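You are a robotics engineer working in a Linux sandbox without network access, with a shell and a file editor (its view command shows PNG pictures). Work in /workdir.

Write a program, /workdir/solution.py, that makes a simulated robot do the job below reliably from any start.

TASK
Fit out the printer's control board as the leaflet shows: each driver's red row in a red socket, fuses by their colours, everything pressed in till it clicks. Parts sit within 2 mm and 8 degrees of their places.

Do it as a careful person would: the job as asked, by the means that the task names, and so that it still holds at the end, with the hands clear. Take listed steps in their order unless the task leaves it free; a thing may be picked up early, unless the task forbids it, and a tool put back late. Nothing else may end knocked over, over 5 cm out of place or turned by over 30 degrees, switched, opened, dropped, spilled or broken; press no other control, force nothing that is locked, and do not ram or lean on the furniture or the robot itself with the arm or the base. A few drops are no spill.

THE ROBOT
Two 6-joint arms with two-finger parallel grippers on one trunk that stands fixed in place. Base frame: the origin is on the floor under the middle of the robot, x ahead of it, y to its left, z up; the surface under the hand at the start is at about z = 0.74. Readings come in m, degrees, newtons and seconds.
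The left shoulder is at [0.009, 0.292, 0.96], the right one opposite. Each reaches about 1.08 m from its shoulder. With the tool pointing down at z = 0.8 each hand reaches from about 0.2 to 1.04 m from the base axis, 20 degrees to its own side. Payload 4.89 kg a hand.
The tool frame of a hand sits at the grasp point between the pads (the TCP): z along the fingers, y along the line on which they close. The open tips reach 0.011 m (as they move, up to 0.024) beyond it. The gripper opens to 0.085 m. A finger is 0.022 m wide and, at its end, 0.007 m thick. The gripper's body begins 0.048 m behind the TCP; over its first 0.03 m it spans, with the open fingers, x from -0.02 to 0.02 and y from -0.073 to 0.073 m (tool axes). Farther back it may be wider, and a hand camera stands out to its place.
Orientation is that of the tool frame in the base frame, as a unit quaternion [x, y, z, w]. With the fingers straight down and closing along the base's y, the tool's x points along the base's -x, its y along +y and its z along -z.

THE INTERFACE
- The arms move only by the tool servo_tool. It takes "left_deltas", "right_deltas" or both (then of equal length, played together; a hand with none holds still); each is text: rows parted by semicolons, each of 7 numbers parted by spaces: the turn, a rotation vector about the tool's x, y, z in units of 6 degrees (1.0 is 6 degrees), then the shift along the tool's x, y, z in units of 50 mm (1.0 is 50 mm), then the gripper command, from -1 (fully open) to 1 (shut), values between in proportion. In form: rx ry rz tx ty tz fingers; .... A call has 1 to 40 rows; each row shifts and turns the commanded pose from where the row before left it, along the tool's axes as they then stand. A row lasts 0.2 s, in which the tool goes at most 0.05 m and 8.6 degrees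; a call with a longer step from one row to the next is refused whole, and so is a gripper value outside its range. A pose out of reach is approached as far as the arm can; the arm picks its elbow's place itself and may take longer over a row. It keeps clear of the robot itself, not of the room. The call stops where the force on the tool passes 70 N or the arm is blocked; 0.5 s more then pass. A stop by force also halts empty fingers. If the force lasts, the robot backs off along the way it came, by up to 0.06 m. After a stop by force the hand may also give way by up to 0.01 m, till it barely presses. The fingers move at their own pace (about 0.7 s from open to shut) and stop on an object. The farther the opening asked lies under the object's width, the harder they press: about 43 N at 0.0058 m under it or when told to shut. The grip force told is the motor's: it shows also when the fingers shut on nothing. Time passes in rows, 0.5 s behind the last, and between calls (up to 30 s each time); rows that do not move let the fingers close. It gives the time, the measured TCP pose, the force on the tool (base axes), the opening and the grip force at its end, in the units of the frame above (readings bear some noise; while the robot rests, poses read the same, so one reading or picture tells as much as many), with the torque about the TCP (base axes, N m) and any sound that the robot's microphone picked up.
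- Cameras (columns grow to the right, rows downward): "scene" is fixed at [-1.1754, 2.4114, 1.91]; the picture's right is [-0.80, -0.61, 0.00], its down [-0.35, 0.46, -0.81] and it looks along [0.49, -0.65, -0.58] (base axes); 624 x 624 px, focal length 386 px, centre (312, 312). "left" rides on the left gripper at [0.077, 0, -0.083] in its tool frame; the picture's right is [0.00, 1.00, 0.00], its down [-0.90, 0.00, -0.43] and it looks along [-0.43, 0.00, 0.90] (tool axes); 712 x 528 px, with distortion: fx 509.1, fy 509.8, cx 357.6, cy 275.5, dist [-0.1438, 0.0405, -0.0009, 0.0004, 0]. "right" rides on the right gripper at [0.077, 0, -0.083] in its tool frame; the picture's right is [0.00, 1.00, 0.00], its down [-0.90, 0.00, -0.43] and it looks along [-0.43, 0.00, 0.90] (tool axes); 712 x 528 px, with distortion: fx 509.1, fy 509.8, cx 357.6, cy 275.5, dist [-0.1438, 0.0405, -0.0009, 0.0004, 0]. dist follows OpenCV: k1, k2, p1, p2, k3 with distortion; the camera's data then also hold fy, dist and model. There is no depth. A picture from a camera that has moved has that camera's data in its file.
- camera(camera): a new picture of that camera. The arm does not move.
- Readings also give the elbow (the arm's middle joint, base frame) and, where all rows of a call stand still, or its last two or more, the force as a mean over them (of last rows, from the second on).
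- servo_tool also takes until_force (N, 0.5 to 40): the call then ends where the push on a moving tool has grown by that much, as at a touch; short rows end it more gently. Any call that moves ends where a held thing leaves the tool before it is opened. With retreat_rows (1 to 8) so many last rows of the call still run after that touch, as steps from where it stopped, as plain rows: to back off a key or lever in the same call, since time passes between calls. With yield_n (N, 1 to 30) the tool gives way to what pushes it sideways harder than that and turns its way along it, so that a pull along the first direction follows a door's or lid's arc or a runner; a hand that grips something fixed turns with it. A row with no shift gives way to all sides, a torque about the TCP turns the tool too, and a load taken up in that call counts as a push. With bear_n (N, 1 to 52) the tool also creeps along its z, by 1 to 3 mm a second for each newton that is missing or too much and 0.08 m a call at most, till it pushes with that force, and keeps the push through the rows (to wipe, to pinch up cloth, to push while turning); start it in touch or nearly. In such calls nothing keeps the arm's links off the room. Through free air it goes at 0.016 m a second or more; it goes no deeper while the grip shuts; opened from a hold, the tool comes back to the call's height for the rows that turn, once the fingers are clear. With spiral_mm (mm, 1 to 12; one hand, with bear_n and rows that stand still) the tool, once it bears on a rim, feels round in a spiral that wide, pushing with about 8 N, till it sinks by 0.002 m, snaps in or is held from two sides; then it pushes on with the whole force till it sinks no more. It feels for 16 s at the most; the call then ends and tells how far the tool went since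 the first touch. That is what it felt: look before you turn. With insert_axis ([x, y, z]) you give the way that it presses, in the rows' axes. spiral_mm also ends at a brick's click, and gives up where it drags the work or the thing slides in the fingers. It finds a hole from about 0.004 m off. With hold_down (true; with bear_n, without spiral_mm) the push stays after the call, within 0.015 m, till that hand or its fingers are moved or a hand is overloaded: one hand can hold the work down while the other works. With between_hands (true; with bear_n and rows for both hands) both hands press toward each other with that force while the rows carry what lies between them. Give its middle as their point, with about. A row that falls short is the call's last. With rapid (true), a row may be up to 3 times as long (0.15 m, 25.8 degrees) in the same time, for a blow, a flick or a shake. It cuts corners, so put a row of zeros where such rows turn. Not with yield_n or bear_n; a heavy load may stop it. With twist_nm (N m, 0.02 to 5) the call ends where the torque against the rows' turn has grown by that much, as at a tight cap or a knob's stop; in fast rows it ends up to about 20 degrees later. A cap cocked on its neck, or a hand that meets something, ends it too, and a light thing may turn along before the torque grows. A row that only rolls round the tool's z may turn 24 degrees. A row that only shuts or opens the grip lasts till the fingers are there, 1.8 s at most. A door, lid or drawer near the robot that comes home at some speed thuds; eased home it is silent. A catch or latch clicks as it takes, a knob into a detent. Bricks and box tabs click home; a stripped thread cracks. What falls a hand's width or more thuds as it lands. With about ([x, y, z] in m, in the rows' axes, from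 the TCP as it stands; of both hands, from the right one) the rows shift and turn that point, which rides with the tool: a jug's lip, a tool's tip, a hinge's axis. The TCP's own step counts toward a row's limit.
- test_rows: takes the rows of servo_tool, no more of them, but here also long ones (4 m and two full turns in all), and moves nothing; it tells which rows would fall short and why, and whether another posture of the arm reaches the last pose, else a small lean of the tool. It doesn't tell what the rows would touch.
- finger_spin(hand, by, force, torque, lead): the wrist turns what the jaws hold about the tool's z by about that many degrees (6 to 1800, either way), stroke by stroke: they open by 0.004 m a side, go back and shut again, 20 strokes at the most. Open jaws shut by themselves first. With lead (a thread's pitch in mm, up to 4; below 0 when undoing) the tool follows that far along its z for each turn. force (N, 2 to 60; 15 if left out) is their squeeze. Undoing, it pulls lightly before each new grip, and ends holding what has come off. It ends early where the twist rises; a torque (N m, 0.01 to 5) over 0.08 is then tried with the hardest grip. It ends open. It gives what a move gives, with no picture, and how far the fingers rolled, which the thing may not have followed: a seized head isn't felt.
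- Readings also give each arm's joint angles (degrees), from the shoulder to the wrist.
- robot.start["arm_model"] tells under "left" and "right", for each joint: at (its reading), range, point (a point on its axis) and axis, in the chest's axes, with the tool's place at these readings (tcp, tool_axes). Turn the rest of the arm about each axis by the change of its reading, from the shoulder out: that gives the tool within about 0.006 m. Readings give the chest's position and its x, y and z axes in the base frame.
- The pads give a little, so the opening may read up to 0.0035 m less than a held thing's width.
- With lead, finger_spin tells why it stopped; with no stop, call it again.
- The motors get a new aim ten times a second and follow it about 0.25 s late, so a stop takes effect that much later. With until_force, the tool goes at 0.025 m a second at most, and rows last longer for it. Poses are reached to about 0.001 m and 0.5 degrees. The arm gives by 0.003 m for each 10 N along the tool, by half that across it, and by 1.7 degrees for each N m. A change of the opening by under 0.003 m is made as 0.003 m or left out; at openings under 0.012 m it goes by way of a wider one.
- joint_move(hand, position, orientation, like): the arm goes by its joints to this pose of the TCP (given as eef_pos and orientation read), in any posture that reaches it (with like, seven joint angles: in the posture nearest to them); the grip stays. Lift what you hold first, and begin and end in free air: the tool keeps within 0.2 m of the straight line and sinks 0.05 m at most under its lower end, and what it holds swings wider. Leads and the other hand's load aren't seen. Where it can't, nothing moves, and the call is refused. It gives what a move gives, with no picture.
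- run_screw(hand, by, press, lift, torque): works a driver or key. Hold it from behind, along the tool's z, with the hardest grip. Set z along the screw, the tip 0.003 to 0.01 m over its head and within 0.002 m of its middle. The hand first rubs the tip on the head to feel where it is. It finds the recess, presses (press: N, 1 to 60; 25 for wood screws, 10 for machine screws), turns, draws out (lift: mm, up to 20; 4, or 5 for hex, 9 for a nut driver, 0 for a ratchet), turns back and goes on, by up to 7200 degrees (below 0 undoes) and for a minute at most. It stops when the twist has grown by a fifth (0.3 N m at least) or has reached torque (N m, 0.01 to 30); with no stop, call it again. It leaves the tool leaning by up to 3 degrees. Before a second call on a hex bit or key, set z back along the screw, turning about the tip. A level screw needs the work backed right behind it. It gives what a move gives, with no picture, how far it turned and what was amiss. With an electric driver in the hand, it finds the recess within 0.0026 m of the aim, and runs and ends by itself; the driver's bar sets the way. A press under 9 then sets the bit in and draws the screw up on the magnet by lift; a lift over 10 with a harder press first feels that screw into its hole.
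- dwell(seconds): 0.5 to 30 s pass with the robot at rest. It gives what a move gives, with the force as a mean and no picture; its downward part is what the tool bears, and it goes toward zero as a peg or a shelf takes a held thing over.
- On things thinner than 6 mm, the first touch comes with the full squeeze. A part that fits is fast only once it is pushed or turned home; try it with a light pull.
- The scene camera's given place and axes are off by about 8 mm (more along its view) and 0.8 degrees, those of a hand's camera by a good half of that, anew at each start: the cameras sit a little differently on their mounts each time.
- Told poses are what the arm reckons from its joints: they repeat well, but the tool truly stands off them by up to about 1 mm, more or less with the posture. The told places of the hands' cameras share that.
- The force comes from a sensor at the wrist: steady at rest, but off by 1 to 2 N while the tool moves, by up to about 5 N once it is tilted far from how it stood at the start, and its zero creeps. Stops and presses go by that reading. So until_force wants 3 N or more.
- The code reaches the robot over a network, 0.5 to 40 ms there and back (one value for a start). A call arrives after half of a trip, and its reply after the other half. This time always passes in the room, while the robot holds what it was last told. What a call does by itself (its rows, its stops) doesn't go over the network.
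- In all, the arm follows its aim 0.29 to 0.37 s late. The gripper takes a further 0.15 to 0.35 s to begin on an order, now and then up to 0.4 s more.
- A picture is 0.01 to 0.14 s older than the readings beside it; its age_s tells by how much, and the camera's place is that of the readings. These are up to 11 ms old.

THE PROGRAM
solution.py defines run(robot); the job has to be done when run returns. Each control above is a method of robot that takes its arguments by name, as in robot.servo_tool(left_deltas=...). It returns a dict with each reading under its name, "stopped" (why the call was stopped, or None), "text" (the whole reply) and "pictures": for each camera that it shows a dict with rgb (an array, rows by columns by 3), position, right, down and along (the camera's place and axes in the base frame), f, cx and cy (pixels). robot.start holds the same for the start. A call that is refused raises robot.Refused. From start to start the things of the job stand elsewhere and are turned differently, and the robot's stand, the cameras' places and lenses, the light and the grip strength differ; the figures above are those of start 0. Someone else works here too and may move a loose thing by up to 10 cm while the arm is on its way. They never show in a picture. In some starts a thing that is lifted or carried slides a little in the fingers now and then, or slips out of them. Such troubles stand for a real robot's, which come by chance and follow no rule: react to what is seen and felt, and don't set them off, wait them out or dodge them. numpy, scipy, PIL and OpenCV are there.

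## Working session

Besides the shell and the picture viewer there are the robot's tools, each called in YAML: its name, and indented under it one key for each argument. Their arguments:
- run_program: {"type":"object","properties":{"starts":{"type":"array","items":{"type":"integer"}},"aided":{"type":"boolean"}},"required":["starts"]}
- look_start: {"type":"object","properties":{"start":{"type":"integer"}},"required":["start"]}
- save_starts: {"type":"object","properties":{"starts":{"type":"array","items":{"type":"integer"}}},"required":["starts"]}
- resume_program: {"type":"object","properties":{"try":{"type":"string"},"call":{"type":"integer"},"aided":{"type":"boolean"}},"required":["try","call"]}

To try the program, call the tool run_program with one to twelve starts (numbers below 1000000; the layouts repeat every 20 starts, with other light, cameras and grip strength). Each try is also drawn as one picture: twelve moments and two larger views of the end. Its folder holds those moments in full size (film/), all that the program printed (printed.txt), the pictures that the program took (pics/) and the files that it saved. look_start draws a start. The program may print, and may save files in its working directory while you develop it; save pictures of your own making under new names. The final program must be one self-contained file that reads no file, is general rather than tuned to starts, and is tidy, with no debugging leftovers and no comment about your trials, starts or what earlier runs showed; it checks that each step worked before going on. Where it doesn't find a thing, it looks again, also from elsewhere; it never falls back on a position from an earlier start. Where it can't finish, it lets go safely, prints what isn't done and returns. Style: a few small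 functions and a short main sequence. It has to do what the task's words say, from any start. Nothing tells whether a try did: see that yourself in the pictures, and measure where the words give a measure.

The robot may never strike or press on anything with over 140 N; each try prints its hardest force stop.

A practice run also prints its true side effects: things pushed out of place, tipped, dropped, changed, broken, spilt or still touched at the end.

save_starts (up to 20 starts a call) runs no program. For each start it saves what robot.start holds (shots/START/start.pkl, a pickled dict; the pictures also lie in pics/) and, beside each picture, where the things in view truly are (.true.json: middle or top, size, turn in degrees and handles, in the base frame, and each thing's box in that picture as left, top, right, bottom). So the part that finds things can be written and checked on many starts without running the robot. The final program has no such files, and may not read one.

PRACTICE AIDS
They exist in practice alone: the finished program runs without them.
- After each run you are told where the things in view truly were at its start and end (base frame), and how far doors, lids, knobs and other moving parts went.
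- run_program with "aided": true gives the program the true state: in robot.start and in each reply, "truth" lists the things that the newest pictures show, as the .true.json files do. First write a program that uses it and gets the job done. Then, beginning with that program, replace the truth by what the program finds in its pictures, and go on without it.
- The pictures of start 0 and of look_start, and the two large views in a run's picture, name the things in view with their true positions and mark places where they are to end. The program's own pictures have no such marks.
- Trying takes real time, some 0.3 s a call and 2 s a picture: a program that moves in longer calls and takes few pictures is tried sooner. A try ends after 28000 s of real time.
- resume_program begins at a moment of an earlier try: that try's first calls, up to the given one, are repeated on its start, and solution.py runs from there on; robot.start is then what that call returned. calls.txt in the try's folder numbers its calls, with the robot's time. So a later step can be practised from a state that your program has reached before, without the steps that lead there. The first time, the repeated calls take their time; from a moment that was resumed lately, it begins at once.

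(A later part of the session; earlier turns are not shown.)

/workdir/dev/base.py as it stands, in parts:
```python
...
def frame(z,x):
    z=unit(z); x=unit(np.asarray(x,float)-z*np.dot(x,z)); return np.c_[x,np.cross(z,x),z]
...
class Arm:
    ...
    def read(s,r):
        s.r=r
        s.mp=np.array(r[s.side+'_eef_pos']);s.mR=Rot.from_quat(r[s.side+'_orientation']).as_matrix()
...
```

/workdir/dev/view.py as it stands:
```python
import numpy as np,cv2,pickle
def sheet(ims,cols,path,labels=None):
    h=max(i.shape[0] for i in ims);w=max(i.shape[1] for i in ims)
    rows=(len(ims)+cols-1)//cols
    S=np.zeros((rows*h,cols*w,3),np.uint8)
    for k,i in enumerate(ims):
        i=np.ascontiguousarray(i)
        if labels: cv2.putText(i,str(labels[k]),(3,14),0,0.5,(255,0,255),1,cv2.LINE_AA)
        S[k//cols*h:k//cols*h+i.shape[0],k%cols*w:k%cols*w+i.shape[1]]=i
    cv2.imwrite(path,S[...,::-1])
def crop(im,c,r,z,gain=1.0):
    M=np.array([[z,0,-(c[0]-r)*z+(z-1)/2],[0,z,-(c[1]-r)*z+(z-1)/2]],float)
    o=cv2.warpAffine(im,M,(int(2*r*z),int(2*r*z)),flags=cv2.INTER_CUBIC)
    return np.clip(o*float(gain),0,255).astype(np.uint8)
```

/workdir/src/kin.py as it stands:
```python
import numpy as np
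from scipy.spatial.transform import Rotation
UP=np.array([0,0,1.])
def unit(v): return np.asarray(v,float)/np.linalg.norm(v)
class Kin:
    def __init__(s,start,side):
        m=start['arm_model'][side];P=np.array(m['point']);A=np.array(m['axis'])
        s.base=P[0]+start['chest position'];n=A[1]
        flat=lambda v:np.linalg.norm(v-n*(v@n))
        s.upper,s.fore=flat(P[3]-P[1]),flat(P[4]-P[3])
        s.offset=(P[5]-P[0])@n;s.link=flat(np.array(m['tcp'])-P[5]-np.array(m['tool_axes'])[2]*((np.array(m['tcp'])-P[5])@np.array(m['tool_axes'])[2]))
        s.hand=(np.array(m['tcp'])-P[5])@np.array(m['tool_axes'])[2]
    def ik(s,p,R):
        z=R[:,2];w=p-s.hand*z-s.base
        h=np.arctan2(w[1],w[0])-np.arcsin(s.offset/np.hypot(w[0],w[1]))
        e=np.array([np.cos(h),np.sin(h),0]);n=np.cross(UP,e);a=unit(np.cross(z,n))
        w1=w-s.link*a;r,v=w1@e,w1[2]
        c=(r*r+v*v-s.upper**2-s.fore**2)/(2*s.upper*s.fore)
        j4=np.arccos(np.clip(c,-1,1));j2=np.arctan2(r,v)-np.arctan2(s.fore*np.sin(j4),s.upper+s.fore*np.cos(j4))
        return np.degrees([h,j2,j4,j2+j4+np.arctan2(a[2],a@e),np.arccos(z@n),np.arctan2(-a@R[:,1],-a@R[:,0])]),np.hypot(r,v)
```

```bash
cd /workdir; rm src/kin.py; cat > src/00_head.py <<'E'
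"""Fit out the printer's control board: drivers, fuses, relay, terminal plugs, fan mount.

One arm does the work. Its camera is calibrated on the board, and every thing is found by fitting a
box model to pictures. Lying parts are fetched to a free spot near the table's edge, where the hand
has room to tilt and take them from their top end. Poses are 4x4 matrices, in metres, in the base frame.
"""
from dataclasses import dataclass, field
from itertools import product

import cv2
import numpy as np
from scipy.optimize import least_squares
from scipy.spatial import ConvexHull
from scipy.spatial.transform import Rotation

MM = 0.001
X, Y, Z = np.eye(3)
TABLE_Z = 0.74


class Trouble(Exception):
    """A step that did not work out."""


E
cat > src/10_geom.py <<'E'
# ---------------------------------------------------------------- geometry

def unit(v):
    return np.asarray(v, float) / np.linalg.norm(v, axis=-1, keepdims=True)


def turn(axis, degrees):
    return Rotation.from_rotvec(unit(axis) * np.radians(degrees)).as_matrix()


def heading(degrees):
    return np.array([np.cos(np.radians(degrees)), np.sin(np.radians(degrees)), 0.0])


def bearing(v):
    return np.degrees(np.arctan2(v[1], v[0]))


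def angle(a, b):
    return np.degrees(np.arccos(np.clip(unit(a) @ unit(b), -1, 1)))


def axes(z, x):
    """The rotation with this z axis whose x axis is nearest to x."""
    z = unit(z)
    x = unit(x - z * (x @ z))
    return np.c_[x, np.cross(z, x), z]


def pose(position=(0, 0, 0), rotation=np.eye(3)):
    T = np.eye(4)
    T[:3, :3], T[:3, 3] = rotation, position
    return T


def inverse(T):
    return pose(-T[:3, :3].T @ T[:3, 3], T[:3, :3].T)


def apply(T, points):
    return points @ T[:3, :3].T + T[:3, 3]


def shifted(T, shift):
    return pose(T[:3, 3] + shift, T[:3, :3])


def nudged(T, step, pivot):
    """T turned by the rotation vector step[:3] about the pivot and shifted by step[3:]."""
    R = Rotation.from_rotvec(step[:3]).as_matrix()
    return pose(pivot + step[3:] - R @ pivot, R) @ T


def distance(A, B):
    return np.linalg.norm(A[:3, 3] - B[:3, 3])


class Shape:
    """Boxes (material, x range, y range, z range in mm) in a thing's own frame."""

    def __init__(self, boxes):
        self.boxes = list(boxes)
        self.material = np.array([list(MATERIALS).index(b[0]) for b in self.boxes])
        ranges = np.sort([b[1:] for b in self.boxes], axis=2) * MM
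        self.low, self.high = ranges[..., 0], ranges[..., 1]
        self.corners = np.array([c for r in ranges for c in product(*r)])
        self.middle = (self.low.min(0) + self.high.max(0)) / 2
        self.radius = np.linalg.norm(self.corners - self.middle, axis=1).max()

    def cast(self, T, origin, rays):
        """Distance, material (0 for a miss) and face axis of each ray's first hit on the shape at T."""
        start = apply(inverse(T), origin)
        slope = (1 / (rays @ T[:3, :3] + 1e-12)).T.astype(np.float32)[:, None]
        a = (self.low - start).T.astype(np.float32)[..., None] * slope
        b = (self.high - start).T.astype(np.float32)[..., None] * slope
        entries = np.minimum(a, b)
        near, far = entries.max(0), np.maximum(a, b).min(0)
        near[(near > far) | (far < 0)] = np.inf
        box, ray = near.argmin(0), np.arange(len(rays))
        depth = near[box, ray]
        return depth, np.where(np.isfinite(depth), self.material[box], 0), entries[:, box, ray].argmax(0)

    def edges(self, spacing):
        """Points along all box edges, with their directions."""
        points, directions = [], []
        for low, high in zip(self.low, self.high):
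            for axis in range(3):
                count = int((high[axis] - low[axis]) / spacing)
                steps = [(l, h) for l, h in zip(low, high)]
                steps[axis] = np.linspace(low[axis], high[axis], count + 2)[1:-1]
                points += product(*steps)
                directions += [np.eye(3)[axis]] * 4 * count
        return np.array(points), np.array(directions)

    def clearance(self, T, points):
        """Each point's distance from the shape at T, negative inside it."""
        local = apply(inverse(T), points)[:, None]
        beyond = np.maximum(self.low - local, local - self.high)
        return (np.linalg.norm(np.maximum(beyond, 0), axis=2) + np.minimum(beyond.max(2), 0)).min(1)


def span(middle, size):
    return middle - size / 2, middle + size / 2


E
cat > src/20_models.py <<'E'
# ---------------------------------------------------------------- the things

# Colour relative to the table top, and the tints that a material's pixels show.
TINTS = ("pale", "dark", "red", "orange", "yellow", "green", "blue")
MATERIALS = {
    "table": ((1.0, 1.0, 1.0), {"pale": 1}),
    "steel": ((1.0, 1.0, 1.0), {"pale": 1}),
    "white": ((1.2, 1.2, 1.2), {"pale": 1}),
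    "grey": ((0.6, 0.6, 0.6), {"pale": 1, "dark": 0.3}),
    "black": ((0.25, 0.25, 0.25), {"dark": 1}),
    "red": ((1.0, 0.2, 0.2), {"red": 1}),
    "orange": ((1.2, 0.65, 0.15), {"orange": 1}),
    "yellow": ((1.2, 1.05, 0.2), {"yellow": 1}),
    "gold": ((1.0, 0.8, 0.35), {"yellow": 1, "orange": 1, "pale": 0.5, "dark": 0.1}),
    "green": ((0.3, 0.8, 0.35), {"green": 1}),
    "pcb": ((0.2, 0.35, 0.25), {"green": 1, "dark": 0.5, "pale": 0.2}),
    "blue": ((0.25, 0.55, 1.1), {"blue": 1}),
    "navy": ((0.15, 0.3, 0.75), {"blue": 1, "dark": 0.1}),
}

# The board's frame: the middle of its top face, x along the row of drivers, y towards that row.
BOARD_HEIGHT = 53.7 * MM
DRIVER_X = (-56, -28, 0, 28, 56)
FUSE_X = {"red": -74, "blue": -48, "yellow": -22}
PLUG_X = (42, 72)
BOARD = Shape(
    [("steel", span(0, 200), span(0, 110), (-53.7, -5)),
     ("pcb", span(0, 180), span(0, 96), (-1.6, 0)),
     ("white", span(12, 18.2), span(-27, 18.2), (0, 8))]
    + [box for x in DRIVER_X for box in (("red", span(x - 6.35, 4.8), span(20, 23.2), (0, 8.5)),
                                         ("black", (x - 3.95, x + 8.75), span(20, 23.2), (0, 8.5)))]
    + [box for colour, x in FUSE_X.items() for box in (("black", span(x, 6.4), span(-25, 22), (0, 9)),
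                                                       (colour, span(x, 16), span(-42.25, 7.6), (-1, 0.02)))]
    + [box for x in PLUG_X for box in (("green", span(x, 23.8), span(-30.5, 11.8), (0, 9)),
                                       ("green", span(x, 23.8), (-26, -24.6), (9, 15)))]
    + [box for x in (-80, 80) for box in (("steel", span(x, 8), span(20, 8), (0, 33)),
                                          ("steel", span(x, 4.5), span(20, 4.5), (33, 39)))])


def fingertip(gap):
    """How far the fingertips reach beyond the TCP: they swing on links as the jaws close."""
    return np.sqrt(0.05715 ** 2 - (gap / 2 - 0.0051) ** 2) - 0.0325


def finger_boxes(gap):
    half, tip = gap / 2 / MM, fingertip(gap) / MM
    return [("black", span(0, width), (side * (half + inner), side * (half + outer)), (tip - back, tip - front))
            for side in (-1, 1)
            for width, inner, outer, front, back in ((22, 0, 7.5, 0, 20), (22, 0, 13, 20, 38),
                                                     (27, 0, 27, 36, 50), (39, 0, 36, 50, 75))]


E
cat > src/30_vision.py <<'E'
# ---------------------------------------------------------------- pictures

class View:
    """A hand camera's picture. The correction of the camera's mount is shared with its arm."""

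    def __init__(self, picture, mount, tool, gap):
        self.mount, self.tool, self.fingers = mount, tool, Shape(finger_boxes(gap))
        self.told = pose(picture["position"], axes(picture["along"], np.array(picture["right"])))
        self.lens = np.array([[picture["f"], 0, picture["cx"]], [0, picture["fy"], picture["cy"]], [0, 0, 1]])
        self.dist = np.array(picture["dist"], float)
        rgb = cv2.GaussianBlur(picture["rgb"].astype(np.float32), (0, 0), 0.7)
        self.rgb = rgb / table_colour(rgb)
        self.tint = tints(self.rgb)

    def camera(self):
        return self.told @ nudged(np.eye(4), self.mount, np.zeros(3))

    def project(self, points, camera=None):
        local = apply(inverse(self.camera() if camera is None else camera), points)
        a, b = np.moveaxis(np.clip(local[..., :2] / np.maximum(local[..., 2:], 1e-3), -1.5, 1.5), -1, 0)
        k1, k2, p1, p2, k3 = self.dist
        r = a * a + b * b
        scale = 1 + r * (k1 + r * (k2 + r * k3))
        bent = np.stack([a * scale + 2 * p1 * a * b + p2 * (r + 2 * a * a),
                         b * scale + 2 * p2 * a * b + p1 * (r + 2 * b * b)], -1)
        return bent * self.lens.diagonal()[:2] + self.lens[:2, 2]

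    def rays(self, pixels):
        flat = cv2.undistortPoints(np.reshape(pixels, (-1, 1, 2)).astype(float), self.lens, self.dist)[:, 0]
        return unit(np.c_[flat, np.ones(len(flat))] @ self.camera()[:3, :3].T)

    def on_level(self, pixels, z):
        origin, rays = self.camera()[:3, 3], self.rays(pixels)
        return origin + rays * (z - origin[2]) / np.minimum(rays[:, 2:], -0.05)

    def inside(self, pixels, margin=0):
        return ((pixels >= margin) & (pixels <= np.array(self.tint.shape[::-1]) - 1 - margin)).all(-1)

    def depth_of(self, blockers, rays):
        """How far the rays get before they meet the fingers or one of the (shape, pose) blockers."""
        origin = self.camera()[:3, 3]
        return np.min([shape.cast(T, origin, rays)[0] for shape, T in [(self.fingers, self.tool), *blockers]], 0)


def table_colour(rgb):
    """The commonest colour among the picture's brighter, greyish pixels."""
    pixels = rgb[::4, ::4].reshape(-1, 3) + 1
    pixels = pixels[pixels.min(1) > 0.7 * pixels.max(1)]
    pixels = pixels[pixels.mean(1) > 0.55 * np.percentile(pixels.mean(1), 85)]
    return np.median(pixels, 0)


def tints(rgb):
    """Each pixel's index into TINTS."""
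    hue, saturation, value = cv2.split(cv2.cvtColor(rgb, cv2.COLOR_RGB2HSV))
    coloured = (saturation > 0.3) & (saturation * value > 0.09)
    by_hue = np.array([2, 3, 4, 5, 6, 2])[np.digitize(hue, [15, 38, 75, 180, 290])]
    return np.where(coloured, by_hue, value < 0.42).astype(np.uint8)


def sample(image, pixels):
    pixels = pixels.astype(np.float32)
    return cv2.remap(image, pixels[..., 0], pixels[..., 1], cv2.INTER_LINEAR, borderMode=cv2.BORDER_REPLICATE)


def find_edges(view, shape, T, outline, reach, blockers):
    """For the shape's visible edge points: the points, image normals, best pixels nearby and contrasts."""
    origin = view.camera()[:3, 3]
    points = apply(T, outline[0])
    pixels = view.project(points)
    along = view.project(points + 0.1 * MM * outline[1] @ T[:3, :3].T) - pixels
    normals = unit(along[:, ::-1] * (1, -1) + 1e-9)
    ranges = np.linalg.norm(points - origin, axis=1)
    keep = view.inside(pixels, reach + 2) & (shape.cast(T, origin, unit(points - origin))[0] > ranges - 0.2 * MM)
    if not keep.any():
        return np.zeros((0, 3)), np.zeros((0, 2)), np.zeros((0, 2)), np.zeros(0)
    points, pixels, normals, ranges = points[keep], pixels[keep], normals[keep], ranges[keep]
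    (_, behind, face), (_, ahead, other_face) = (shape.cast(T, origin, view.rays(pixels + side * normals))
                                                 for side in (-1, 1))
    keep = (behind != ahead) | ((face != other_face) & (behind > 0))
    for side in (-4, 4):
        keep &= view.depth_of(blockers, view.rays(pixels + side * normals)) > ranges + 8 * MM
    colours = np.array([colour for colour, _ in MATERIALS.values()])
    change = colours[ahead] - colours[behind]
    plain = np.linalg.norm(change, axis=1) < 0.1
    change = unit(np.where(plain[:, None], 1.0, change - 0.5 * change.mean(1, keepdims=True)))

    offsets = np.arange(-reach - 1, reach + 1.1, 0.5)
    profiles = sample(view.rgb, pixels[:, None] + offsets[:, None] * normals[:, None])
    slopes = np.einsum("nsc,nc->ns", profiles[:, 4:] - profiles[:, :-4], change)
    slopes = np.where(plain[:, None], 0.6 * np.abs(slopes), slopes)
    offsets, rows = offsets[2:-2], np.arange(len(points))
    best = np.clip((slopes * np.exp(-0.5 * (offsets / reach) ** 2)).argmax(1), 1, len(offsets) - 2)
    best = np.clip(best + slopes[rows[:, None], best[:, None] + (-1, 0, 1)].argmax(1) - 1, 1, len(offsets) - 2)
    before, peak, after = (slopes[rows, best + k] for k in (-1, 0, 1))
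    offset = offsets[best] + 0.5 * np.clip(0.5 * (after - before) / np.maximum(2 * peak - before - after, 1e-6), -1, 1)
    contrast = np.where((peak >= before) & (peak >= after), np.maximum(peak, 0), 0)
    return points[keep], normals[keep], (pixels + offset[:, None] * normals)[keep], contrast[keep]


def fit(views, shape, T, freedom, reaches=(8, 5, 3, 2), blockers=(), calibrate=False):
    """Move the shape from T till its edges lie on the pictures' edges.

    freedom is how far it may turn about x, y, z (degrees) and shift along them (mm). With calibrate,
    the camera's mount is corrected too.
    """
    scales = np.r_[np.radians(freedom[:3]), np.multiply(freedom[3:], MM)]
    mount_scales = np.repeat([np.radians(1), 5 * MM], 3) * calibrate
    outline = shape.edges(np.clip(shape.radius / 25, 0.7 * MM, 1.5 * MM))
    start, pivot, mount = T, apply(T, shape.middle), views[0].mount
    old_mount, state = mount.copy(), np.zeros(12 if calibrate else 6)

    def poses(values):
        correction = values[6:] * mount_scales if calibrate else old_mount
        return nudged(start, values[:6] * scales, pivot), correction

    def misses(values):
        placed, correction = poses(values)
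        move, lens = placed @ inverse(T), nudged(np.eye(4), correction, np.zeros(3))
        errors = [((view.project(apply(move, points), view.told @ lens) - pixels) * normals).sum(1)
                  for view, (points, normals, pixels, _) in zip(views, found)]
        errors = np.concatenate(errors) / (0.25 * reach)
        return np.r_[weights * np.sign(errors) * np.sqrt(np.log1p(errors ** 2)), values]

    if calibrate:
        state[6:] = mount / mount_scales
    for reach in reaches:
        found = [find_edges(view, shape, T, outline, reach, blockers) for view in views]
        weights = np.clip(np.concatenate([edges[3] for edges in found]) / 0.25, 0, 1)
        state = least_squares(misses, state, diff_step=None, max_nfev=12, ftol=1e-4).x
        T, mount[:] = poses(state)
    return T


E
cat > dev/lib.py <<'E'
import glob,sys,pickle,time
sys.path.insert(0,'/workdir/dev')
_src=''.join(open(f).read() for f in sorted(glob.glob('/workdir/src/[0-9]*.py')))
open('/tmp/sol_cat.py','w').write(_src)
exec(compile(_src,'/tmp/sol_cat.py','exec'))
from view import sheet,crop
np.set_printoptions(precision=3,suppress=True,linewidth=170)
CAM=pose([0.077,0,-0.083],axes(np.array([-0.43,0,0.9028]),Y))
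def mkview(p,mount,gap=0.085,tool=None):
    told=pose(p['position'],axes(p['along'],np.array(p['right'])))
    v=View(p,mount,told@inverse(CAM) if tool is None else tool,gap);v.raw=p['rgb'];return v
def overlay(v,items,z=2,c=None,r=None,gain=None,found=False):
    im=np.clip(v.rgb*(gain or 170),0,255).astype(np.uint8)
    if c is None: o=np.zeros(2);im=cv2.resize(im,None,fx=z,fy=z,interpolation=cv2.INTER_CUBIC)
    else: o=np.array(c)-r;im=crop(im,c,r,z)
    for sh,T in items:
        if sh is v.fingers:
            px=v.project(apply(T,sh.edges(0.001)[0]))
        else:
            P,N,F,C=find_edges(v,sh,T,sh.edges(0.0005 if sh.radius<0.03 else 0.001),2,());px=v.project(P) if not found else F
        for u in (px-o)*z+(z-1)/2:
            if 0<=u[0]<im.shape[1]-1 and 0<=u[1]<im.shape[0]-1: im[int(round(u[1])),int(round(u[0]))]=(255,0,255) if sh is v.fingers else (255,255,0)
    return im
PAL=np.array([(200,200,200),(0,0,0),(255,0,0),(255,140,0),(255,255,0),(0,200,0),(0,80,255)],np.uint8)
E
cat > /tmp/t.py <<'E'
exec(open('/workdir/dev/lib.py').read())
log=pickle.load(open('runs/004_start18/log.pkl','rb'))
mount=np.zeros(6)
gaps=[0.085]*19+[0.0424,0.0304,0.0211,0.0125,0.0064,0]
V=[mkview(r['pictures']['right'],mount,g) for (t,r),g in zip(log,gaps)]
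T=pose([0.787,-0.265,0.7937],turn(Z,-85))
for S in ([0,2,6],[0,1,2,5,6,7,16],list(range(20))):
    mount[:]=0;t=time.time()
    B=fit([V[i] for i in S],BOARD,T,(0.01,0.01,5,10,10,3),(20,14,8,5,3,2,2),calibrate=True)
    print(time.time()-t,np.degrees(mount[:3]),mount[3:]*1e3,B[:3,3]*1e3,bearing(B[:3,0]))
for i in range(25):
    B1=fit([V[i]],BOARD,B,(0.01,0.01,2,3,3,0.01));print(i,(B1-B)[:3,3]*1e3,round(bearing(B1[:3,0])-bearing(B[:3,0]),2),end='|')
sheet([overlay(V[12],[(BOARD,B),(V[12].fingers,V[12].tool)],1.25),overlay(V[21],[(BOARD,B),(V[21].fingers,V[21].tool)],1.25),overlay(V[17],[(BOARD,B)],1.25),cv2.resize(PAL[V[17].tint],None,fx=1.25,fy=1.25)],2,'v/a.png')
E
python3 /tmp/t.py
```

```text
1.471642017364502 [ 0.174  3.181 -6.317] [-15.386  -5.826   5.413] [ 787.639 -265.573  789.718] -77.5746842055611
4.496228456497192 [ 0.081 -0.293  0.939] [ -1.12  -13.566  18.263] [ 788.293 -265.39   775.027] -85.6306483836573
10.359553813934326 [ 0.076 -0.071  0.48 ] [-2.065 -5.443  1.43 ] [ 788.25  -265.284  793.751] -85.11294935607327
0 [-0.005  0.105  0.002] 0.03|1 [ 0.088 -0.055 -0.003] -0.02|2 [ 0.192 -0.051 -0.017] -0.01|3 [ 0.142  0.002 -0.019] -0.02|4 [ 0.226  0.031 -0.001] 0.04|5 [ 0.084 -0.41   0.021] -0.01|6 [-0.022 -0.168  0.008] -0.01|7 [-0.073 -0.004  0.008] 0.02|8 [-0.136  0.023  0.013] -0.0|9 [-0.069  0.056 -0.001] 0.05|10 [ 0.001 -0.071 -0.001] 0.01|11 [-0.152  0.183 -0.011] 0.0|12 [0.046 0.052 0.015] 0.01|13 [-0.103  0.042 -0.024] 0.01|14 [-0.003 -0.06  -0.016] 0.02|15 [ 0.029 -0.069  0.003] 0.01|16 [ 0.031  0.097 -0.008] -0.03|17 [0.022 0.098 0.001] -0.02|18 [-0.156 -0.098 -0.03 ] -0.01|19 [-0.241  0.031 -0.01 ] 0.05|20 [-0.229  0.04  -0.006] 0.05|21 [-0.244  0.037 -0.01 ] 0.05|22 [-0.239  0.031 -0.01 ] 0.05|23 [-0.135  0.036 -0.006] 0.05|24 [-0.131  0.045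 -0.006] 0.05|
```

View /workdir/v/a.png

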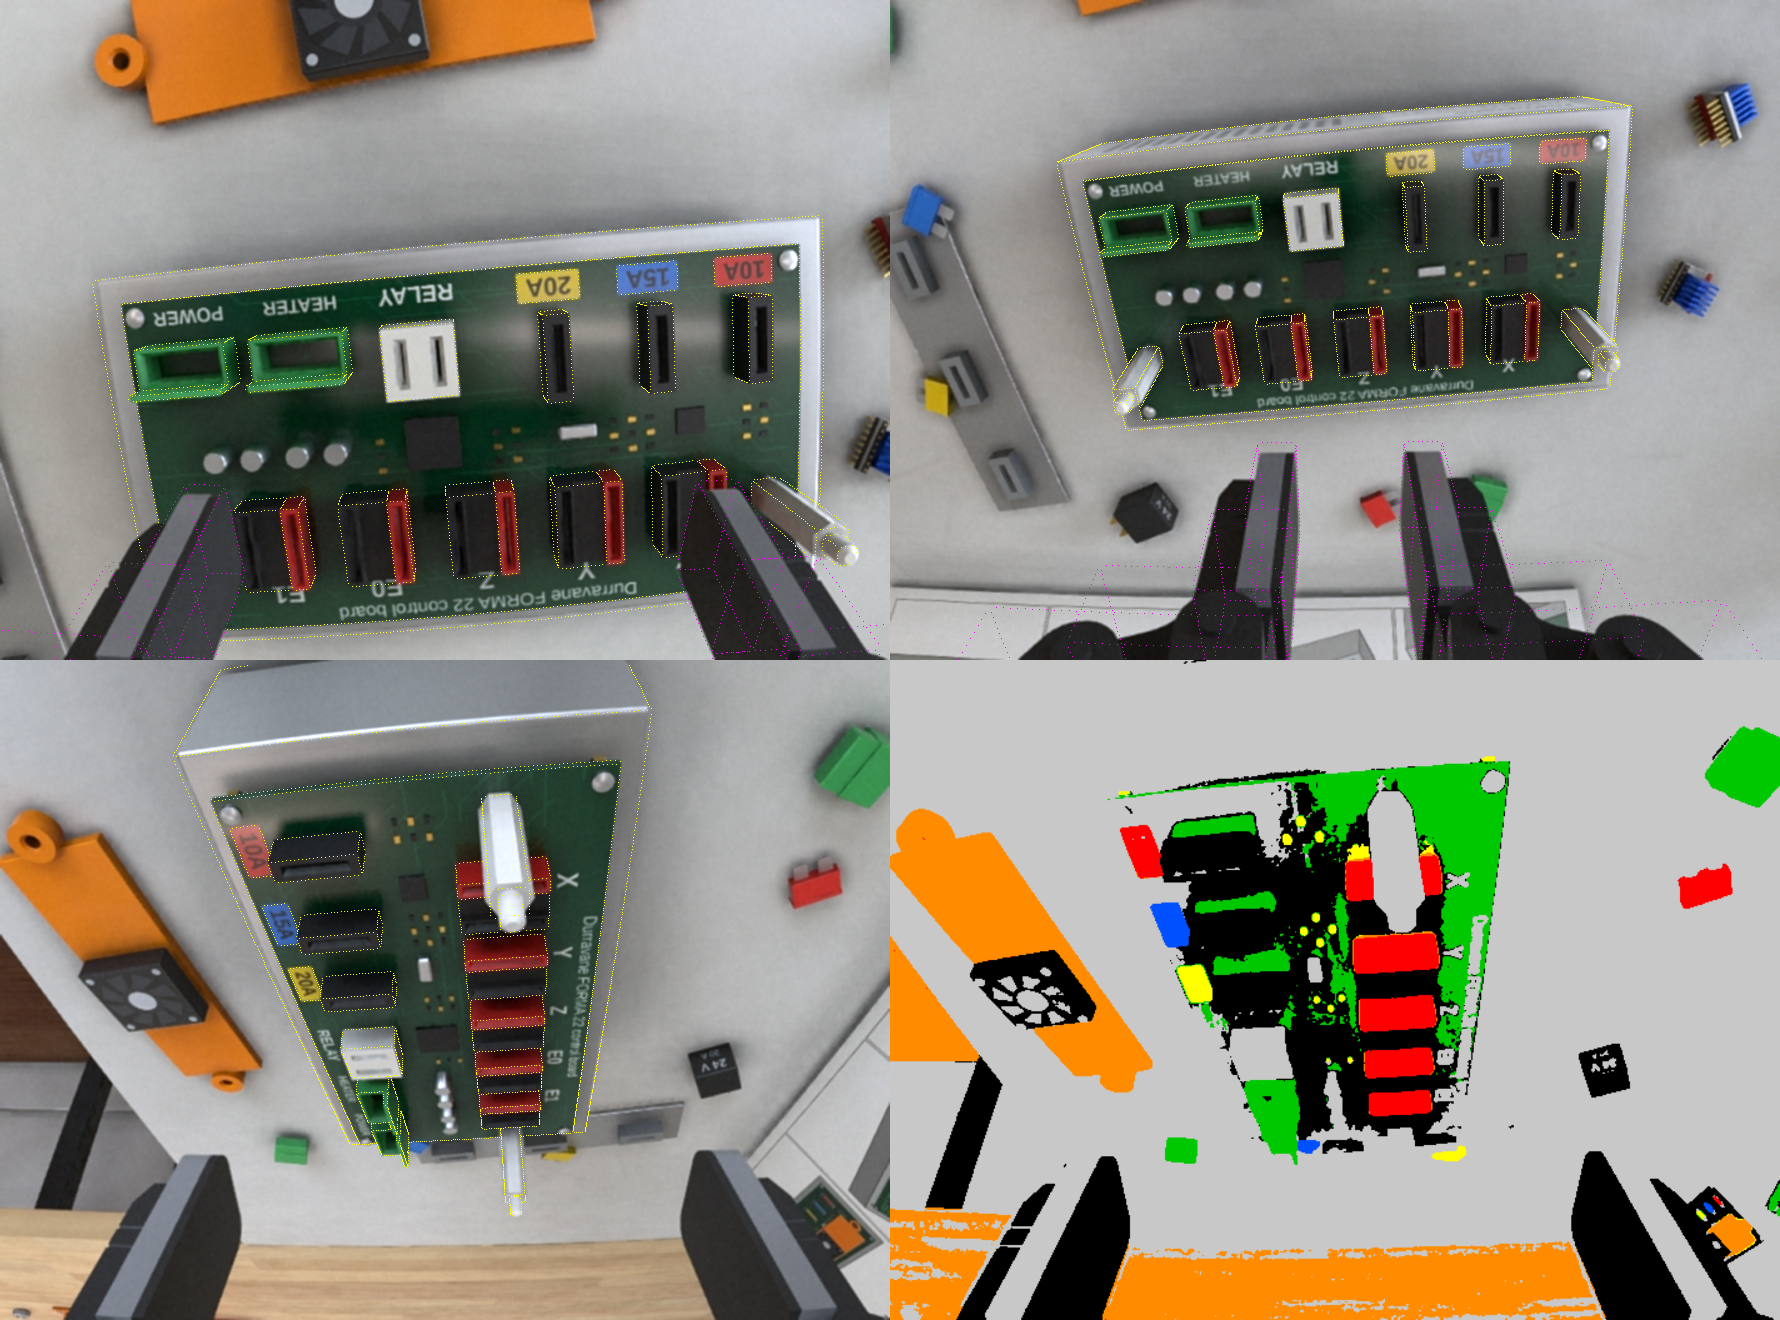

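```bash
cd /workdir; python3 - <<'E'
s=open('src/30_vision.py').read()
i=s.index('def fit(views')
s=s[:i]+'''def solve(views, edges, shape, T, freedom, tolerance, start=None, calibrate=False):
    """The pose near T that lays the shape's edge points on their pixels, to within tolerance pixels.

    freedom is how far it may turn about x, y, z (degrees) and shift along them (mm) from start.
    With calibrate, the camera's mount is corrected too.
    """
    start = T if start is None else start
    pivot, mount = apply(start, shape.middle), views[0].mount
    scales = np.r_[np.radians(freedom[:3]), np.multiply(freedom[3:], MM), np.repeat([np.radians(1), 5 * MM], 3)]
    weights = np.clip(np.concatenate([found[3] for found in edges]) / 0.25, 0, 1)

    def misses(values):
        step = values * scales[:len(values)]
        placed = nudged(start, step[:6], pivot)
        correction = nudged(np.eye(4), step[6:] if calibrate else mount, np.zeros(3))
        errors = np.concatenate([((view.project(apply(placed, points), view.told @ correction) - pixels) * normals).sum(1)
                                 for view, (points, normals, pixels, _) in zip(views, edges)]) / tolerance
        return np.r_[weights * np.sign(errors) * np.sqrt(np.log1p(errors ** 2)), values]

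    so_far = np.r_[Rotation.from_matrix(T[:3, :3] @ start[:3, :3].T).as_rotvec(), apply(T, shape.middle) - pivot, mount]
    count = 12 if calibrate else 6
    step = least_squares(misses, (so_far / scales)[:count], method="lm", ftol=1e-4, max_nfev=200).x * scales[:count]
    if calibrate:
        mount[:] = step[6:]
    return nudged(start, step[:6], pivot)


def fit(views, shape, T, freedom, reaches=(8, 5, 3, 2), blockers=()):
    """Move the shape from T till its edges lie on the pictures' edges, searching ever fewer pixels away."""
    start = T
    for reach in reaches:
        edges = [find_edges(view, shape, T, reach, blockers) for view in views]
        T = solve(views, edges, shape, T, freedom, reach / 4, start)
    return T


def edge_support(views, shape, T, blockers=()):
    """For each visible edge point of the shape, from 0 to 1: how clearly the pictures show it."""
    support = []
    for view in views:
        points, _, pixels, contrast = find_edges(view, shape, T, 2, blockers)
        misses = np.linalg.norm(view.project(apply(T, points)) - pixels, axis=1)
        support.append(np.clip(contrast / 0.1, 0, 1) * np.exp(-0.5 * misses ** 2))
    return np.concatenate(support)


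def pixel_grid(view, centre, radius, cell, blockers):
    """Rays through a square grid of pixels, and each material's evidence there: log odds against bare table."""
    steps = np.arange(-radius, radius + 1) * cell
    pixels = np.stack(np.meshgrid(steps, steps), -1) + centre
    rays = view.rays(pixels)
    seen = view.inside(pixels) & np.isinf(view.depth_of(blockers, rays)).reshape(pixels.shape[:2])
    shown = [sample(view.tint, pixels + cell * np.array(spot), cv2.INTER_NEAREST)
             for spot in product((-0.25, 0.25), repeat=2)]
    return rays.reshape(*seen.shape, 3), (EVIDENCE[:, shown].mean(1) * seen).astype(np.float32)


def pixels_across(view, point, size):
    return size * view.lens[0, 0] / np.linalg.norm(point - view.camera()[:3, 3])


def colour_support(views, shape, T, blockers=()):
    """The mean evidence over a square around the shape at T."""
    middle, total = apply(T, shape.middle), 0.0
    for view in views:
        cell = pixels_across(view, middle, shape.radius) / 30
        rays, evidence = pixel_grid(view, view.project(middle), 30, cell, blockers)
        material = shape.cast(T, view.camera()[:3, 3], rays.reshape(-1, 3))[1]
        total += evidence.reshape(len(evidence), -1)[material, np.arange(len(material))].mean()
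    return total / len(views)


def search(view, shape, rests, pixel, level, step, blockers=(), slack=7):
    """(score, pose) of the shape resting at that level near the pixel, for each rest and turn, best first."""
    origin, size, guesses = view.camera()[:3, 3], 16, []
    spot = view.on_level(pixel, level + apply(rests[0], shape.middle)[2])[0]
    cell = pixels_across(view, spot, shape.radius) / size
    rays, evidence = pixel_grid(view, pixel, size + slack, cell, blockers)
    rays = rays[slack:-slack, slack:-slack]
    for rest, yaw in product(rests, range(0, 360, step)):
        T = pose(level * Z, turn(Z, yaw)) @ rest
        middle = apply(T, shape.middle)
        placed = shifted(T, view.on_level(pixel, middle[2])[0] - middle)
        material = shape.cast(placed, origin, rays.reshape(-1, 3))[1].reshape(rays.shape[:2])
        scores = sum(cv2.matchTemplate(evidence[m], np.float32(material == m), cv2.TM_CCORR)
                     for m in set(shape.material))
        _, score, _, offset = cv2.minMaxLoc(scores)
        best = pixel + (np.array(offset) - slack) * cell
        guesses.append((score / material.size, shifted(T, view.on_level(best, middle[2])[0] - middle)))
    return sorted(guesses, key=lambda guess: -guess[0])


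'''
s=s.replace('''def sample(image, pixels):
    pixels = pixels.astype(np.float32)
    return cv2.remap(image, pixels[..., 0], pixels[..., 1], cv2.INTER_LINEAR, borderMode=cv2.BORDER_REPLICATE)''','''def sample(image, pixels, method=cv2.INTER_LINEAR):
    pixels = pixels.astype(np.float32)
    return cv2.remap(image, pixels[..., 0], pixels[..., 1], method, borderMode=cv2.BORDER_REPLICATE)''')
s=s.replace('def find_edges(view, shape, T, outline, reach, blockers):','def find_edges(view, shape, T, reach, blockers=()):')
s=s.replace('''    points = apply(T, outline[0])
''','''    own, directions = shape.outline
    points = apply(T, own)
''').replace('outline[1] @','directions @')
s=s.replace("points, pixels, normals, ranges = points[keep], pixels[keep], normals[keep], ranges[keep]","own, pixels, normals, ranges = own[keep], pixels[keep], normals[keep], ranges[keep]")
s=s.replace("np.arange(len(points))\n    best","np.arange(len(own))\n    best").replace("return points[keep], normals","return own[keep], normals")
s=s.replace("the points, image normals, best pixels nearby and contrasts","the points, picture normals, best pixels nearby, contrasts")
open('src/30_vision.py','w').write(s)
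s=open('src/10_geom.py').read()
s=s.replace('''    def clearance(self''','''    @cached_property
    def outline(self):
        return self.edges(np.clip(self.radius / 25, 0.7 * MM, 2 * MM))

    def clearance(self''')
open('src/10_geom.py','w').write(s)
s=open('src/00_head.py').read()
s=s.replace('from itertools','from functools import cached_property\nfrom itertools')
open('src/00_head.py','w').write(s)
s=open('src/20_models.py').read()
s=s.replace('''
# The board's frame''','''ODDS = np.array([[shown.get(tint, 0.04) for tint in TINTS] for _, shown in MATERIALS.values()])
EVIDENCE = np.log(ODDS / ODDS[0])

# The board's frame''')
open('src/20_models.py','w').write(s)
s=open('dev/lib.py').read()
s=s.replace("P,N,F,C=find_edges(v,sh,T,sh.edges(0.0005 if sh.radius<0.03 else 0.001),2,());px=v.project(P)","P,N,F,C=find_edges(v,sh,T,2,());px=v.project(apply(T,P))")
open('dev/lib.py','w').write(s)
E
cat > src/40_arm.py <<'E'
# ---------------------------------------------------------------- the arm

class Arm:
    """One arm with its gripper and camera."""

    def __init__(self, robot, side):
        self.robot, self.side = robot, side
        self.mount = np.zeros(6)
        self.read(robot.start)
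        self.opening = self.gap
        picture, model = robot.start["pictures"][side], robot.start["arm_model"][side]
        self.lens = inverse(self.tool) @ View(picture, self.mount, self.tool, self.gap).told
        points, sideways = np.array(model["point"]), np.array(model["axis"][1])
        self.base = points[0] + robot.start["chest position"]
        self.upper, self.fore = (np.linalg.norm(np.cross(points[k] - points[j], sideways)) for j, k in ((1, 3), (3, 4)))
        self.offset = (points[5] - points[0]) @ sideways
        self.hand = (model["tcp"] - points[5]) @ model["tool_axes"][2]
        self.wrist = (points[6] - points[5]) @ model["axis"][5] * -np.sign(self.offset)
        self.limits = np.array(model["range"])[[0, 1, 3, 4, 5, 6]]

    def read(self, reply):
        self.reply = reply
        self.tool = pose(reply[f"{self.side}_eef_pos"], Rotation.from_quat(reply[f"{self.side}_orientation"]).as_matrix())
        self.gap, self.force = reply[f"{self.side}_finger_gap"], np.array(reply[f"{self.side}_force"])

    def posture(self, T):
        """Joint angles for a tool pose (elbow up), the elbow and wrist points, and the reach to spare."""
        along = T[:3, 2]
        centre = T[:3, 3] - self.hand * along - self.base
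        swing = bearing(centre) - np.degrees(np.arcsin(np.clip(self.offset / np.hypot(*centre[:2]), -1, 1)))
        ahead, sideways = heading(swing), heading(swing + 90)
        link = unit(np.cross(along, sideways))
        wrist = centre - self.wrist * link - self.offset * sideways
        length = np.linalg.norm(wrist)
        cosine = (length ** 2 - self.upper ** 2 - self.fore ** 2) / (2 * self.upper * self.fore)
        elbow = np.arccos(np.clip(cosine, -1, 1))
        shoulder = (np.arctan2(wrist @ ahead, wrist[2])
                    - np.arctan2(self.fore * np.sin(elbow), self.upper + self.fore * np.cos(elbow)))
        joints = np.degrees([np.radians(swing), shoulder, elbow, shoulder + elbow + np.arctan2(link[2], link @ ahead),
                             np.arccos(along @ sideways), np.arctan2(-link @ T[:3, 1], -link @ T[:3, 0])])
        bend = self.upper * (np.sin(shoulder) * ahead + np.cos(shoulder) * Z)
        points = self.base + [bend, wrist, wrist + self.offset * sideways, centre]
        return joints, points, self.upper + self.fore - length

    def reaches(self, T, spare=4 * MM):
        joints, _, left = self.posture(T)
        within = (joints > self.limits[:, 0] + (5, 5, -2, 5, 5, 3)) & (joints < self.limits[:, 1] - (5, 5, 15, 5, 5, 3))
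        return left > spare and within.all() and 22 < joints[4] < 158

    def between(self, A, B, step, degrees=7.5):
        """Poses after A up to B on a straight line, rolling the way that the last joint can."""
        rolls = [self.posture(T)[0][5] for T in (A, B)]
        swivel = np.degrees(Rotation.from_matrix(A[:3, :3].T @ B[:3, :3]).magnitude())
        count = int(max(distance(A, B) / step, swivel / degrees, abs(rolls[1] - rolls[0]) / (2.5 * degrees))) + 1
        while True:
            poses = []
            for t in np.arange(1, count + 1) / count:
                along = unit((1 - t) * A[:3, 2] + t * B[:3, 2])
                T = pose((1 - t) * A[:3, 3] + t * B[:3, 3], axes(along, np.cross(along, [0.3, 0.5, 0.8])))
                roll = self.posture(T)[0][5] - (1 - t) * rolls[0] - t * rolls[1]
                poses.append(T @ pose(rotation=turn(Z, roll)))
            steps = Rotation.from_matrix([P[:3, :3].T @ Q[:3, :3] for P, Q in zip([A] + poses, poses)])
            if np.degrees(steps.magnitude()).max() < 8.3:
                return poses
            count = int(count * 1.15) + 1

    def play(self, poses, **options):
        """Lead the tool through closely spaced poses."""
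        for first in range(0, len(poses), 40):
            chunk, rows = poses[first:first + 40], []
            for before, after in zip([self.tool if first == 0 else poses[first - 1]] + chunk, chunk):
                step = inverse(before) @ after
                rows.append([*Rotation.from_matrix(step[:3, :3]).as_rotvec(degrees=True) / 6, *step[:3, 3] / 0.05,
                             np.clip(1 - self.opening / 0.0425, -1, 1)])
            text = "; ".join(" ".join(f"{value:.5f}" for value in row) for row in rows)
            self.read(self.robot.servo_tool(**{f"{self.side}_deltas": text}, **options))
            if self.reply["stopped"]:
                break

    def move(self, *targets, step=0.035, **options):
        poses = [self.tool]
        for target in targets:
            poses += self.between(poses[-1], target, step)
        self.play(poses[1:], **options)

    def wait(self, seconds=0.5):
        self.read(self.robot.dwell(seconds=seconds))

    def look(self):
        picture = self.robot.camera(camera=self.side)["pictures"][self.side]
        return View(picture, self.mount, self.tool, self.gap)


E
cat > dev/mk.sh <<'E'
#!/bin/bash
# usage: mk.sh experiment.py  -> solution.py = library + experiment
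cd /workdir; cat $(ls src/[0-8]*.py) "$@" > solution.py
E
chmod +x dev/mk.sh
cat > dev/e1.py <<'E'
import pickle
np.set_printoptions(precision=2,suppress=True,linewidth=150)
def run(robot):
    L=Arm(robot,'left');R=Arm(robot,'right');log=[]
    print(R.wrist,L.wrist,R.lens)
    def shot(tag):
        R.wait(); p=robot.camera(camera='right')['pictures']['right']; log.append((tag,p,R.tool,R.gap));pickle.dump(log,open('log.pkl','wb'))
    def err(T,tag=''):
        print(tag,(R.tool-T)[:3,3]*1e3,Rotation.from_matrix(R.tool[:3,:3]@T[:3,:3].T).as_rotvec(degrees=True),R.force,R.gap,R.reply['stopped'])
    L.move(shifted(L.tool,[-0.1,0.3,0.05]))
    D=axes(-Z,-X)
    c=np.array([0.79,-0.27,0.79])
    for yaw,tilt in ((0,0),(100,15),(-100,15),(-170,-10),(0,-20),(0,15)):
        Q=turn(Z,yaw)@turn(Y,-tilt)@D
        C=Q@R.lens[:3,:3]
        T=pose(c-0.22*C[:,2]-Q@R.lens[:3,3],Q)
        R.move(T);err(T,'move');R.wait();err(T,'wait');shot('board')
    for k in range(3):
        T=pose([0.70+0.02*k,-0.2+0.05*k,0.9],turn(Z,30*k)@D)
        R.move(T);err(T,'move');R.play([R.tool]);err(T,'zero');R.play([R.tool]);err(T,'zero')
        for i in range(3): R.move(T);err(T,'again')
    for t,p,yaws in [('driver',[0.678,-0.016,0.747],(0,90,-90,-160)),('stand',[0.805,-0.113,0.751],(0,-60,-150)),('plug',[0.689,-0.461,0.746],(0,90,-90,170)),('fuse',[0.929,-0.248,0.742],(0,90,-90)),('relay',[0.93,-0.377,0.748],(0,90,-90)),('fan',[0.657,-0.301,0.747],(0,90,-90,170)),('rack',[0.848,-0.455,0.745],(0,90,-90))]:
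        for i,yaw in enumerate(yaws):
            Q=turn(Z,yaw)@D;h=0.045 if t not in('fan','rack') else 0.11
            if t in('stand','fuse','relay'):h=0.075
            T=pose(np.array(p)+[0,0,h]-Q@[0.01-(0.045-h)*-0.45,0,0],Q)
            R.opening=0.05
            up=lambda T:pose([T[0,3],T[1,3],0.89],T[:3,:3])
            R.move(up(R.tool),up(T),T);shot(t)
    T=pose([0.70,-0.20,0.80],D)
    R.move(up(R.tool),up(T),T)
    for g in (0.0,0.012,0.025,0.04,0.06):
        R.opening=g;R.move(pose([0.70,-0.20,0.772],D));R.wait(1.0);f0=R.force
        R.move(pose([0.70,-0.20,0.745],D),step=0.0006,until_force=4);R.wait()
        print('touch',g,R.gap,R.tool[2,3]-0.74,R.force-f0,R.reply['stopped'])
        R.move(pose([0.70,-0.20,0.772],D))
    print(R.reply['text'])
E
dev/mk.sh dev/e1.py; python3 - <<'E'
exec(open('/workdir/dev/lib.py').read())
class Rb: start=pickle.load(open('shots/18/start.pkl','rb'))
for s in('right','left'):
    A=Arm(Rb,s);print(A.wrist,A.posture(A.tool))
    T=pose([0.7,-0.2,0.9],turn(Z,170)@turn(Y,20)@axes(-Z,-X));P=A.between(A.tool,T,0.035);print(len(P),np.abs(P[-1]-T).max())
E
```

```text
0.10006018999999998 (array([-28.532,  -9.319, 106.56 ,  97.342,  89.945,  28.418]), array([[-0.   , -0.387,  1.379],
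       [ 0.341, -0.573,  1.33 ],
       [ 0.405, -0.455,  1.33 ],
       [ 0.493, -0.503,  1.33 ]]), np.float64(0.32781006871175367))
23 1.942890293094024e-16
0.09999131000000004 (array([-22.376,  14.464,  85.774, 100.175,  90.15 ,  22.376]), array([[0.158, 0.379, 1.372],
       [0.515, 0.233, 1.302],
       [0.464, 0.109, 1.302],
       [0.556, 0.071, 1.302]]), np.float64(0.21795076373668687))
27 4.996003610813204e-16
```

run_program:
  starts: [18]

```text
start 18: the program ran to its end; ended at 244 s after 142 calls; force stops 0; side effects: cb unit is still touched; picture: runs/006_start18/film.png
truly, at the start (base frame, m): control unit middle [0.787, -0.265, 0.786], turned -85.0 degrees; stepper driver middle [0.661, -0.095, 0.747], turned 131.0 degrees; stepper driver middle [0.678, -0.016, 0.747], turned -154.0 degrees; stepper driver middle [0.805, -0.113, 0.751], turned -109.0 degrees; stepper driver middle [0.793, -0.026, 0.747], turned 81.0 degrees; stepper driver middle [0.728, -0.111, 0.747], turned 121.0 degrees; red fuse middle [0.929, -0.248, 0.742], turned 117.0 degrees; blue fuse middle [0.767, -0.451, 0.745], turned 58.0 degrees; yellow fuse middle [0.858, -0.475, 0.745], turned -106.0 degrees; relay middle [0.93, -0.377, 0.748], turned -154.0 degrees; terminal plug middle [0.689, -0.461, 0.746], turned -12.0 degrees; fan mount middle [0.657, -0.301, 0.747], turned -80.0 degrees; red tape gun middle [0.816, 0.109, 0.769], turned 10.0 degrees; shipping carton right bottom flap middle [0.7, 0.315, 0.744], turned to -0.0 degrees (shut 90.0, open 0.0); shipping carton back bottom flap middle [0.696, 0.345, 0.751], turned to 0.0 degrees (shut 90.0, open 0.0)
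truly, at the end (base frame, m): control unit middle [0.761, -0.325, 0.786], turned -86.0 degrees; stepper driver middle [0.661, -0.095, 0.747], turned 131.0 degrees; stepper driver middle [0.678, -0.016, 0.747], turned -154.0 degrees; stepper driver middle [0.805, -0.113, 0.751], turned -109.0 degrees; stepper driver middle [0.793, -0.026, 0.747], turned 81.0 degrees; stepper driver middle [0.728, -0.111, 0.747], turned 121.0 degrees; relay middle [0.93, -0.377, 0.748], turned -154.0 degrees; fan mount middle [0.657, -0.301, 0.747], turned -80.0 degrees; fuse rack middle [0.848, -0.455, 0.745], turned -79.0 degrees; red tape gun middle [0.816, 0.109, 0.769], turned 10.0 degrees; control board leaflet middle [1.09, -0.341, 0.873], turned -90.0 degrees; shipping carton back bottom flap middle [0.696, 0.345, 0.751], turned to 0.0 degrees (shut 90.0, open 0.0); shipping carton right bottom flap middle [0.7, 0.315, 0.744], turned to -0.0 degrees (shut 90.0, open 0.0)
truly, parts that move: shipping carton right bottom flap turns from 90 (shut) to 0 (open) degrees: -0 at the start, -0 to -0 on the way, -0 at the end; shipping carton back bottom flap turns from 90 (shut) to 0 (open) degrees: 0 at the start, 0 to 0 on the way, 0 at the end; shipping carton right wall turns from 90 (shut) to 0 (open) degrees: 2 at the start, 2 to 2 on the way, 2 at the end; shipping carton back wall turns from 90 (shut) to 0 (open) degrees: 178 at the start, 178 to 178 on the way, 178 at the end; shipping carton right top flap turns from 90 (shut) to 0 (open) degrees: -0 at the start, -0 to -0 on the way, -0 at the end; shipping carton back top flap turns from 90 (shut) to 0 (open) degrees: 0 at the start, 0 to 0 on the way, 0 at the end

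move [ 0.03 -0.51 -0.9 ] [ 0.23 -0.29  0.03] [ 0.6  0.5 -0.5] 0.0851 None
wait [ 0.43 -0.31 -0.5 ] [ 0.21 -0.29  0.14] [ 0.8  0.6 -0.5] 0.0851 None
move [-0.5  0.7  0.6] [-0.11  0.23  0.  ] [0.4 0.3 0.3] 0.0851 None
zero [-0.3  0.2  0.5] [0.   0.34 0.  ] [0.6 0.1 0.1] 0.0851 None
zero [-0.3  0.2  0.5] [0.   0.34 0.  ] [ 0.8 -0.1  0.2] 0.0851 None
again [-0.3  0.2 -0.5] [-0.23 -0.23  0.  ] [ 0.7 -0.2  0.3] 0.0851 None
again [ 0.3 -0.2  0.5] [0.34 0.   0.  ] [ 0.3  0.  -0.3] 0.0851 None
again [ 0.3 -0.1 -0.5] [-0.23  0.23  0.  ] [ 0.4 -0.1  0.1] 0.0851 None
move [0.2 0.2 0.5] [-0.27 -0.31 -0.2 ] [0.2 0.  0. ] 0.0851 None
zero [0.1 0.2 0.5] [-0.16 -0.28 -0.34] [ 0.3 -0.1  0. ] 0.0851 None
zero [0.1 0.2 0.5] [-0.16 -0.28 -0.34] [0.3 0.1 0.1] 0.0851 None
again [ 0.2  0.1 -0.6] [0.08 0.14 0.13] [0.2 0.2 0.2] 0.0851 None
again [-0.4  0.5  0.4] [0.08 0.14 0.13] [ 0.6  0.5 -0.1] 0.0851 None
again [-0.1 -0.9  0.4] [0.08 0.14 0.13] [0.5 0.5 0.1] 0.0851 None
move [-0.3  0.6 -0.2] [-0.2  -0.11 -0.1 ] [ 0.3 -0.1 -0.1] 0.0851 None
zero [-0.2  0.6 -0.4] [-0.2  -0.11 -0.25] [ 0.3 -0.1 -0.3] 0.0851 None
zero [-0.2  0.6 -0.4] [-0.2  -0.11 -0.25] [ 0.6 -0.4 -0.3] 0.0851 None
again [0.6 0.  0.4] [ 0.23 -0.4   0.26] [0.2 0.  0.2] 0.0851 None
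again [-0.2  0.4  0. ] [ 0.08  0.31 -0.25] [ 0.3  0.4 -0.2] 0.0851 None
again [ 0.  -1.2 -0.1] [-0.24 -0.27  0.41] [ 0.2  0.4 -0.2] 0.0851 None
touch 0.0 0.032 0.04200000000000004 [  3.3   5.5 -33.1] None
touch 0.012 0.0317 0.042200000000000015 [ -2.1  -3.9 -37.6] None
touch 0.025 0.032 0.04200000000000004 [ -3.8  -6.6 -38.3] None
touch 0.04 0.044 0.04039999999999999 [ -6.7  -7.3 -30.4] None
touch 0.06 0.064 0.03510000000000002 [ -2.9  -0.4 -18.9] None
time_s: 243.7
left_eef_pos: [0.4552, 0.3702, 1.1093]
left_orientation: [0.0, 1.0, 0.0, 0.0]
left_force: [-0.2, 0.6, -0.1]
left_wrist_torque: [-0.09, -0.03, 0.0]
left_finger_gap: 0.0851
left_finger_force: 0.0
left_joint angles: [-12.4, -15.8, 0.0, 108.4, 92.6, 90.0, -12.5]
left_elbow: [-0.0517, 0.3879, 1.369]
right_eef_pos: [0.7004, -0.2002, 0.7747]
right_orientation: [0.001, 1.0, -0.006, -0.001]
right_force: [-3.8, 1.6, 10.9]
right_wrist_torque: [-0.5, -0.05, -0.11]
right_finger_gap: 0.0643
right_finger_force: 2.2
right_joint angles: [7.7, 40.7, 0.0, 92.0, 132.5, 90.7, 7.9]
right_elbow: [0.3338, -0.376, 1.2819]
right joints allow a turn about the tool's z of: [160.0, -180.0]
chest position: [-0.0001, 0.0002, 0.96]
chest axes: [[1.0, 0.0, 0.0003], [0.0, 1.0, -0.0001], [-0.0003, 0.0001, 1.0]]
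```

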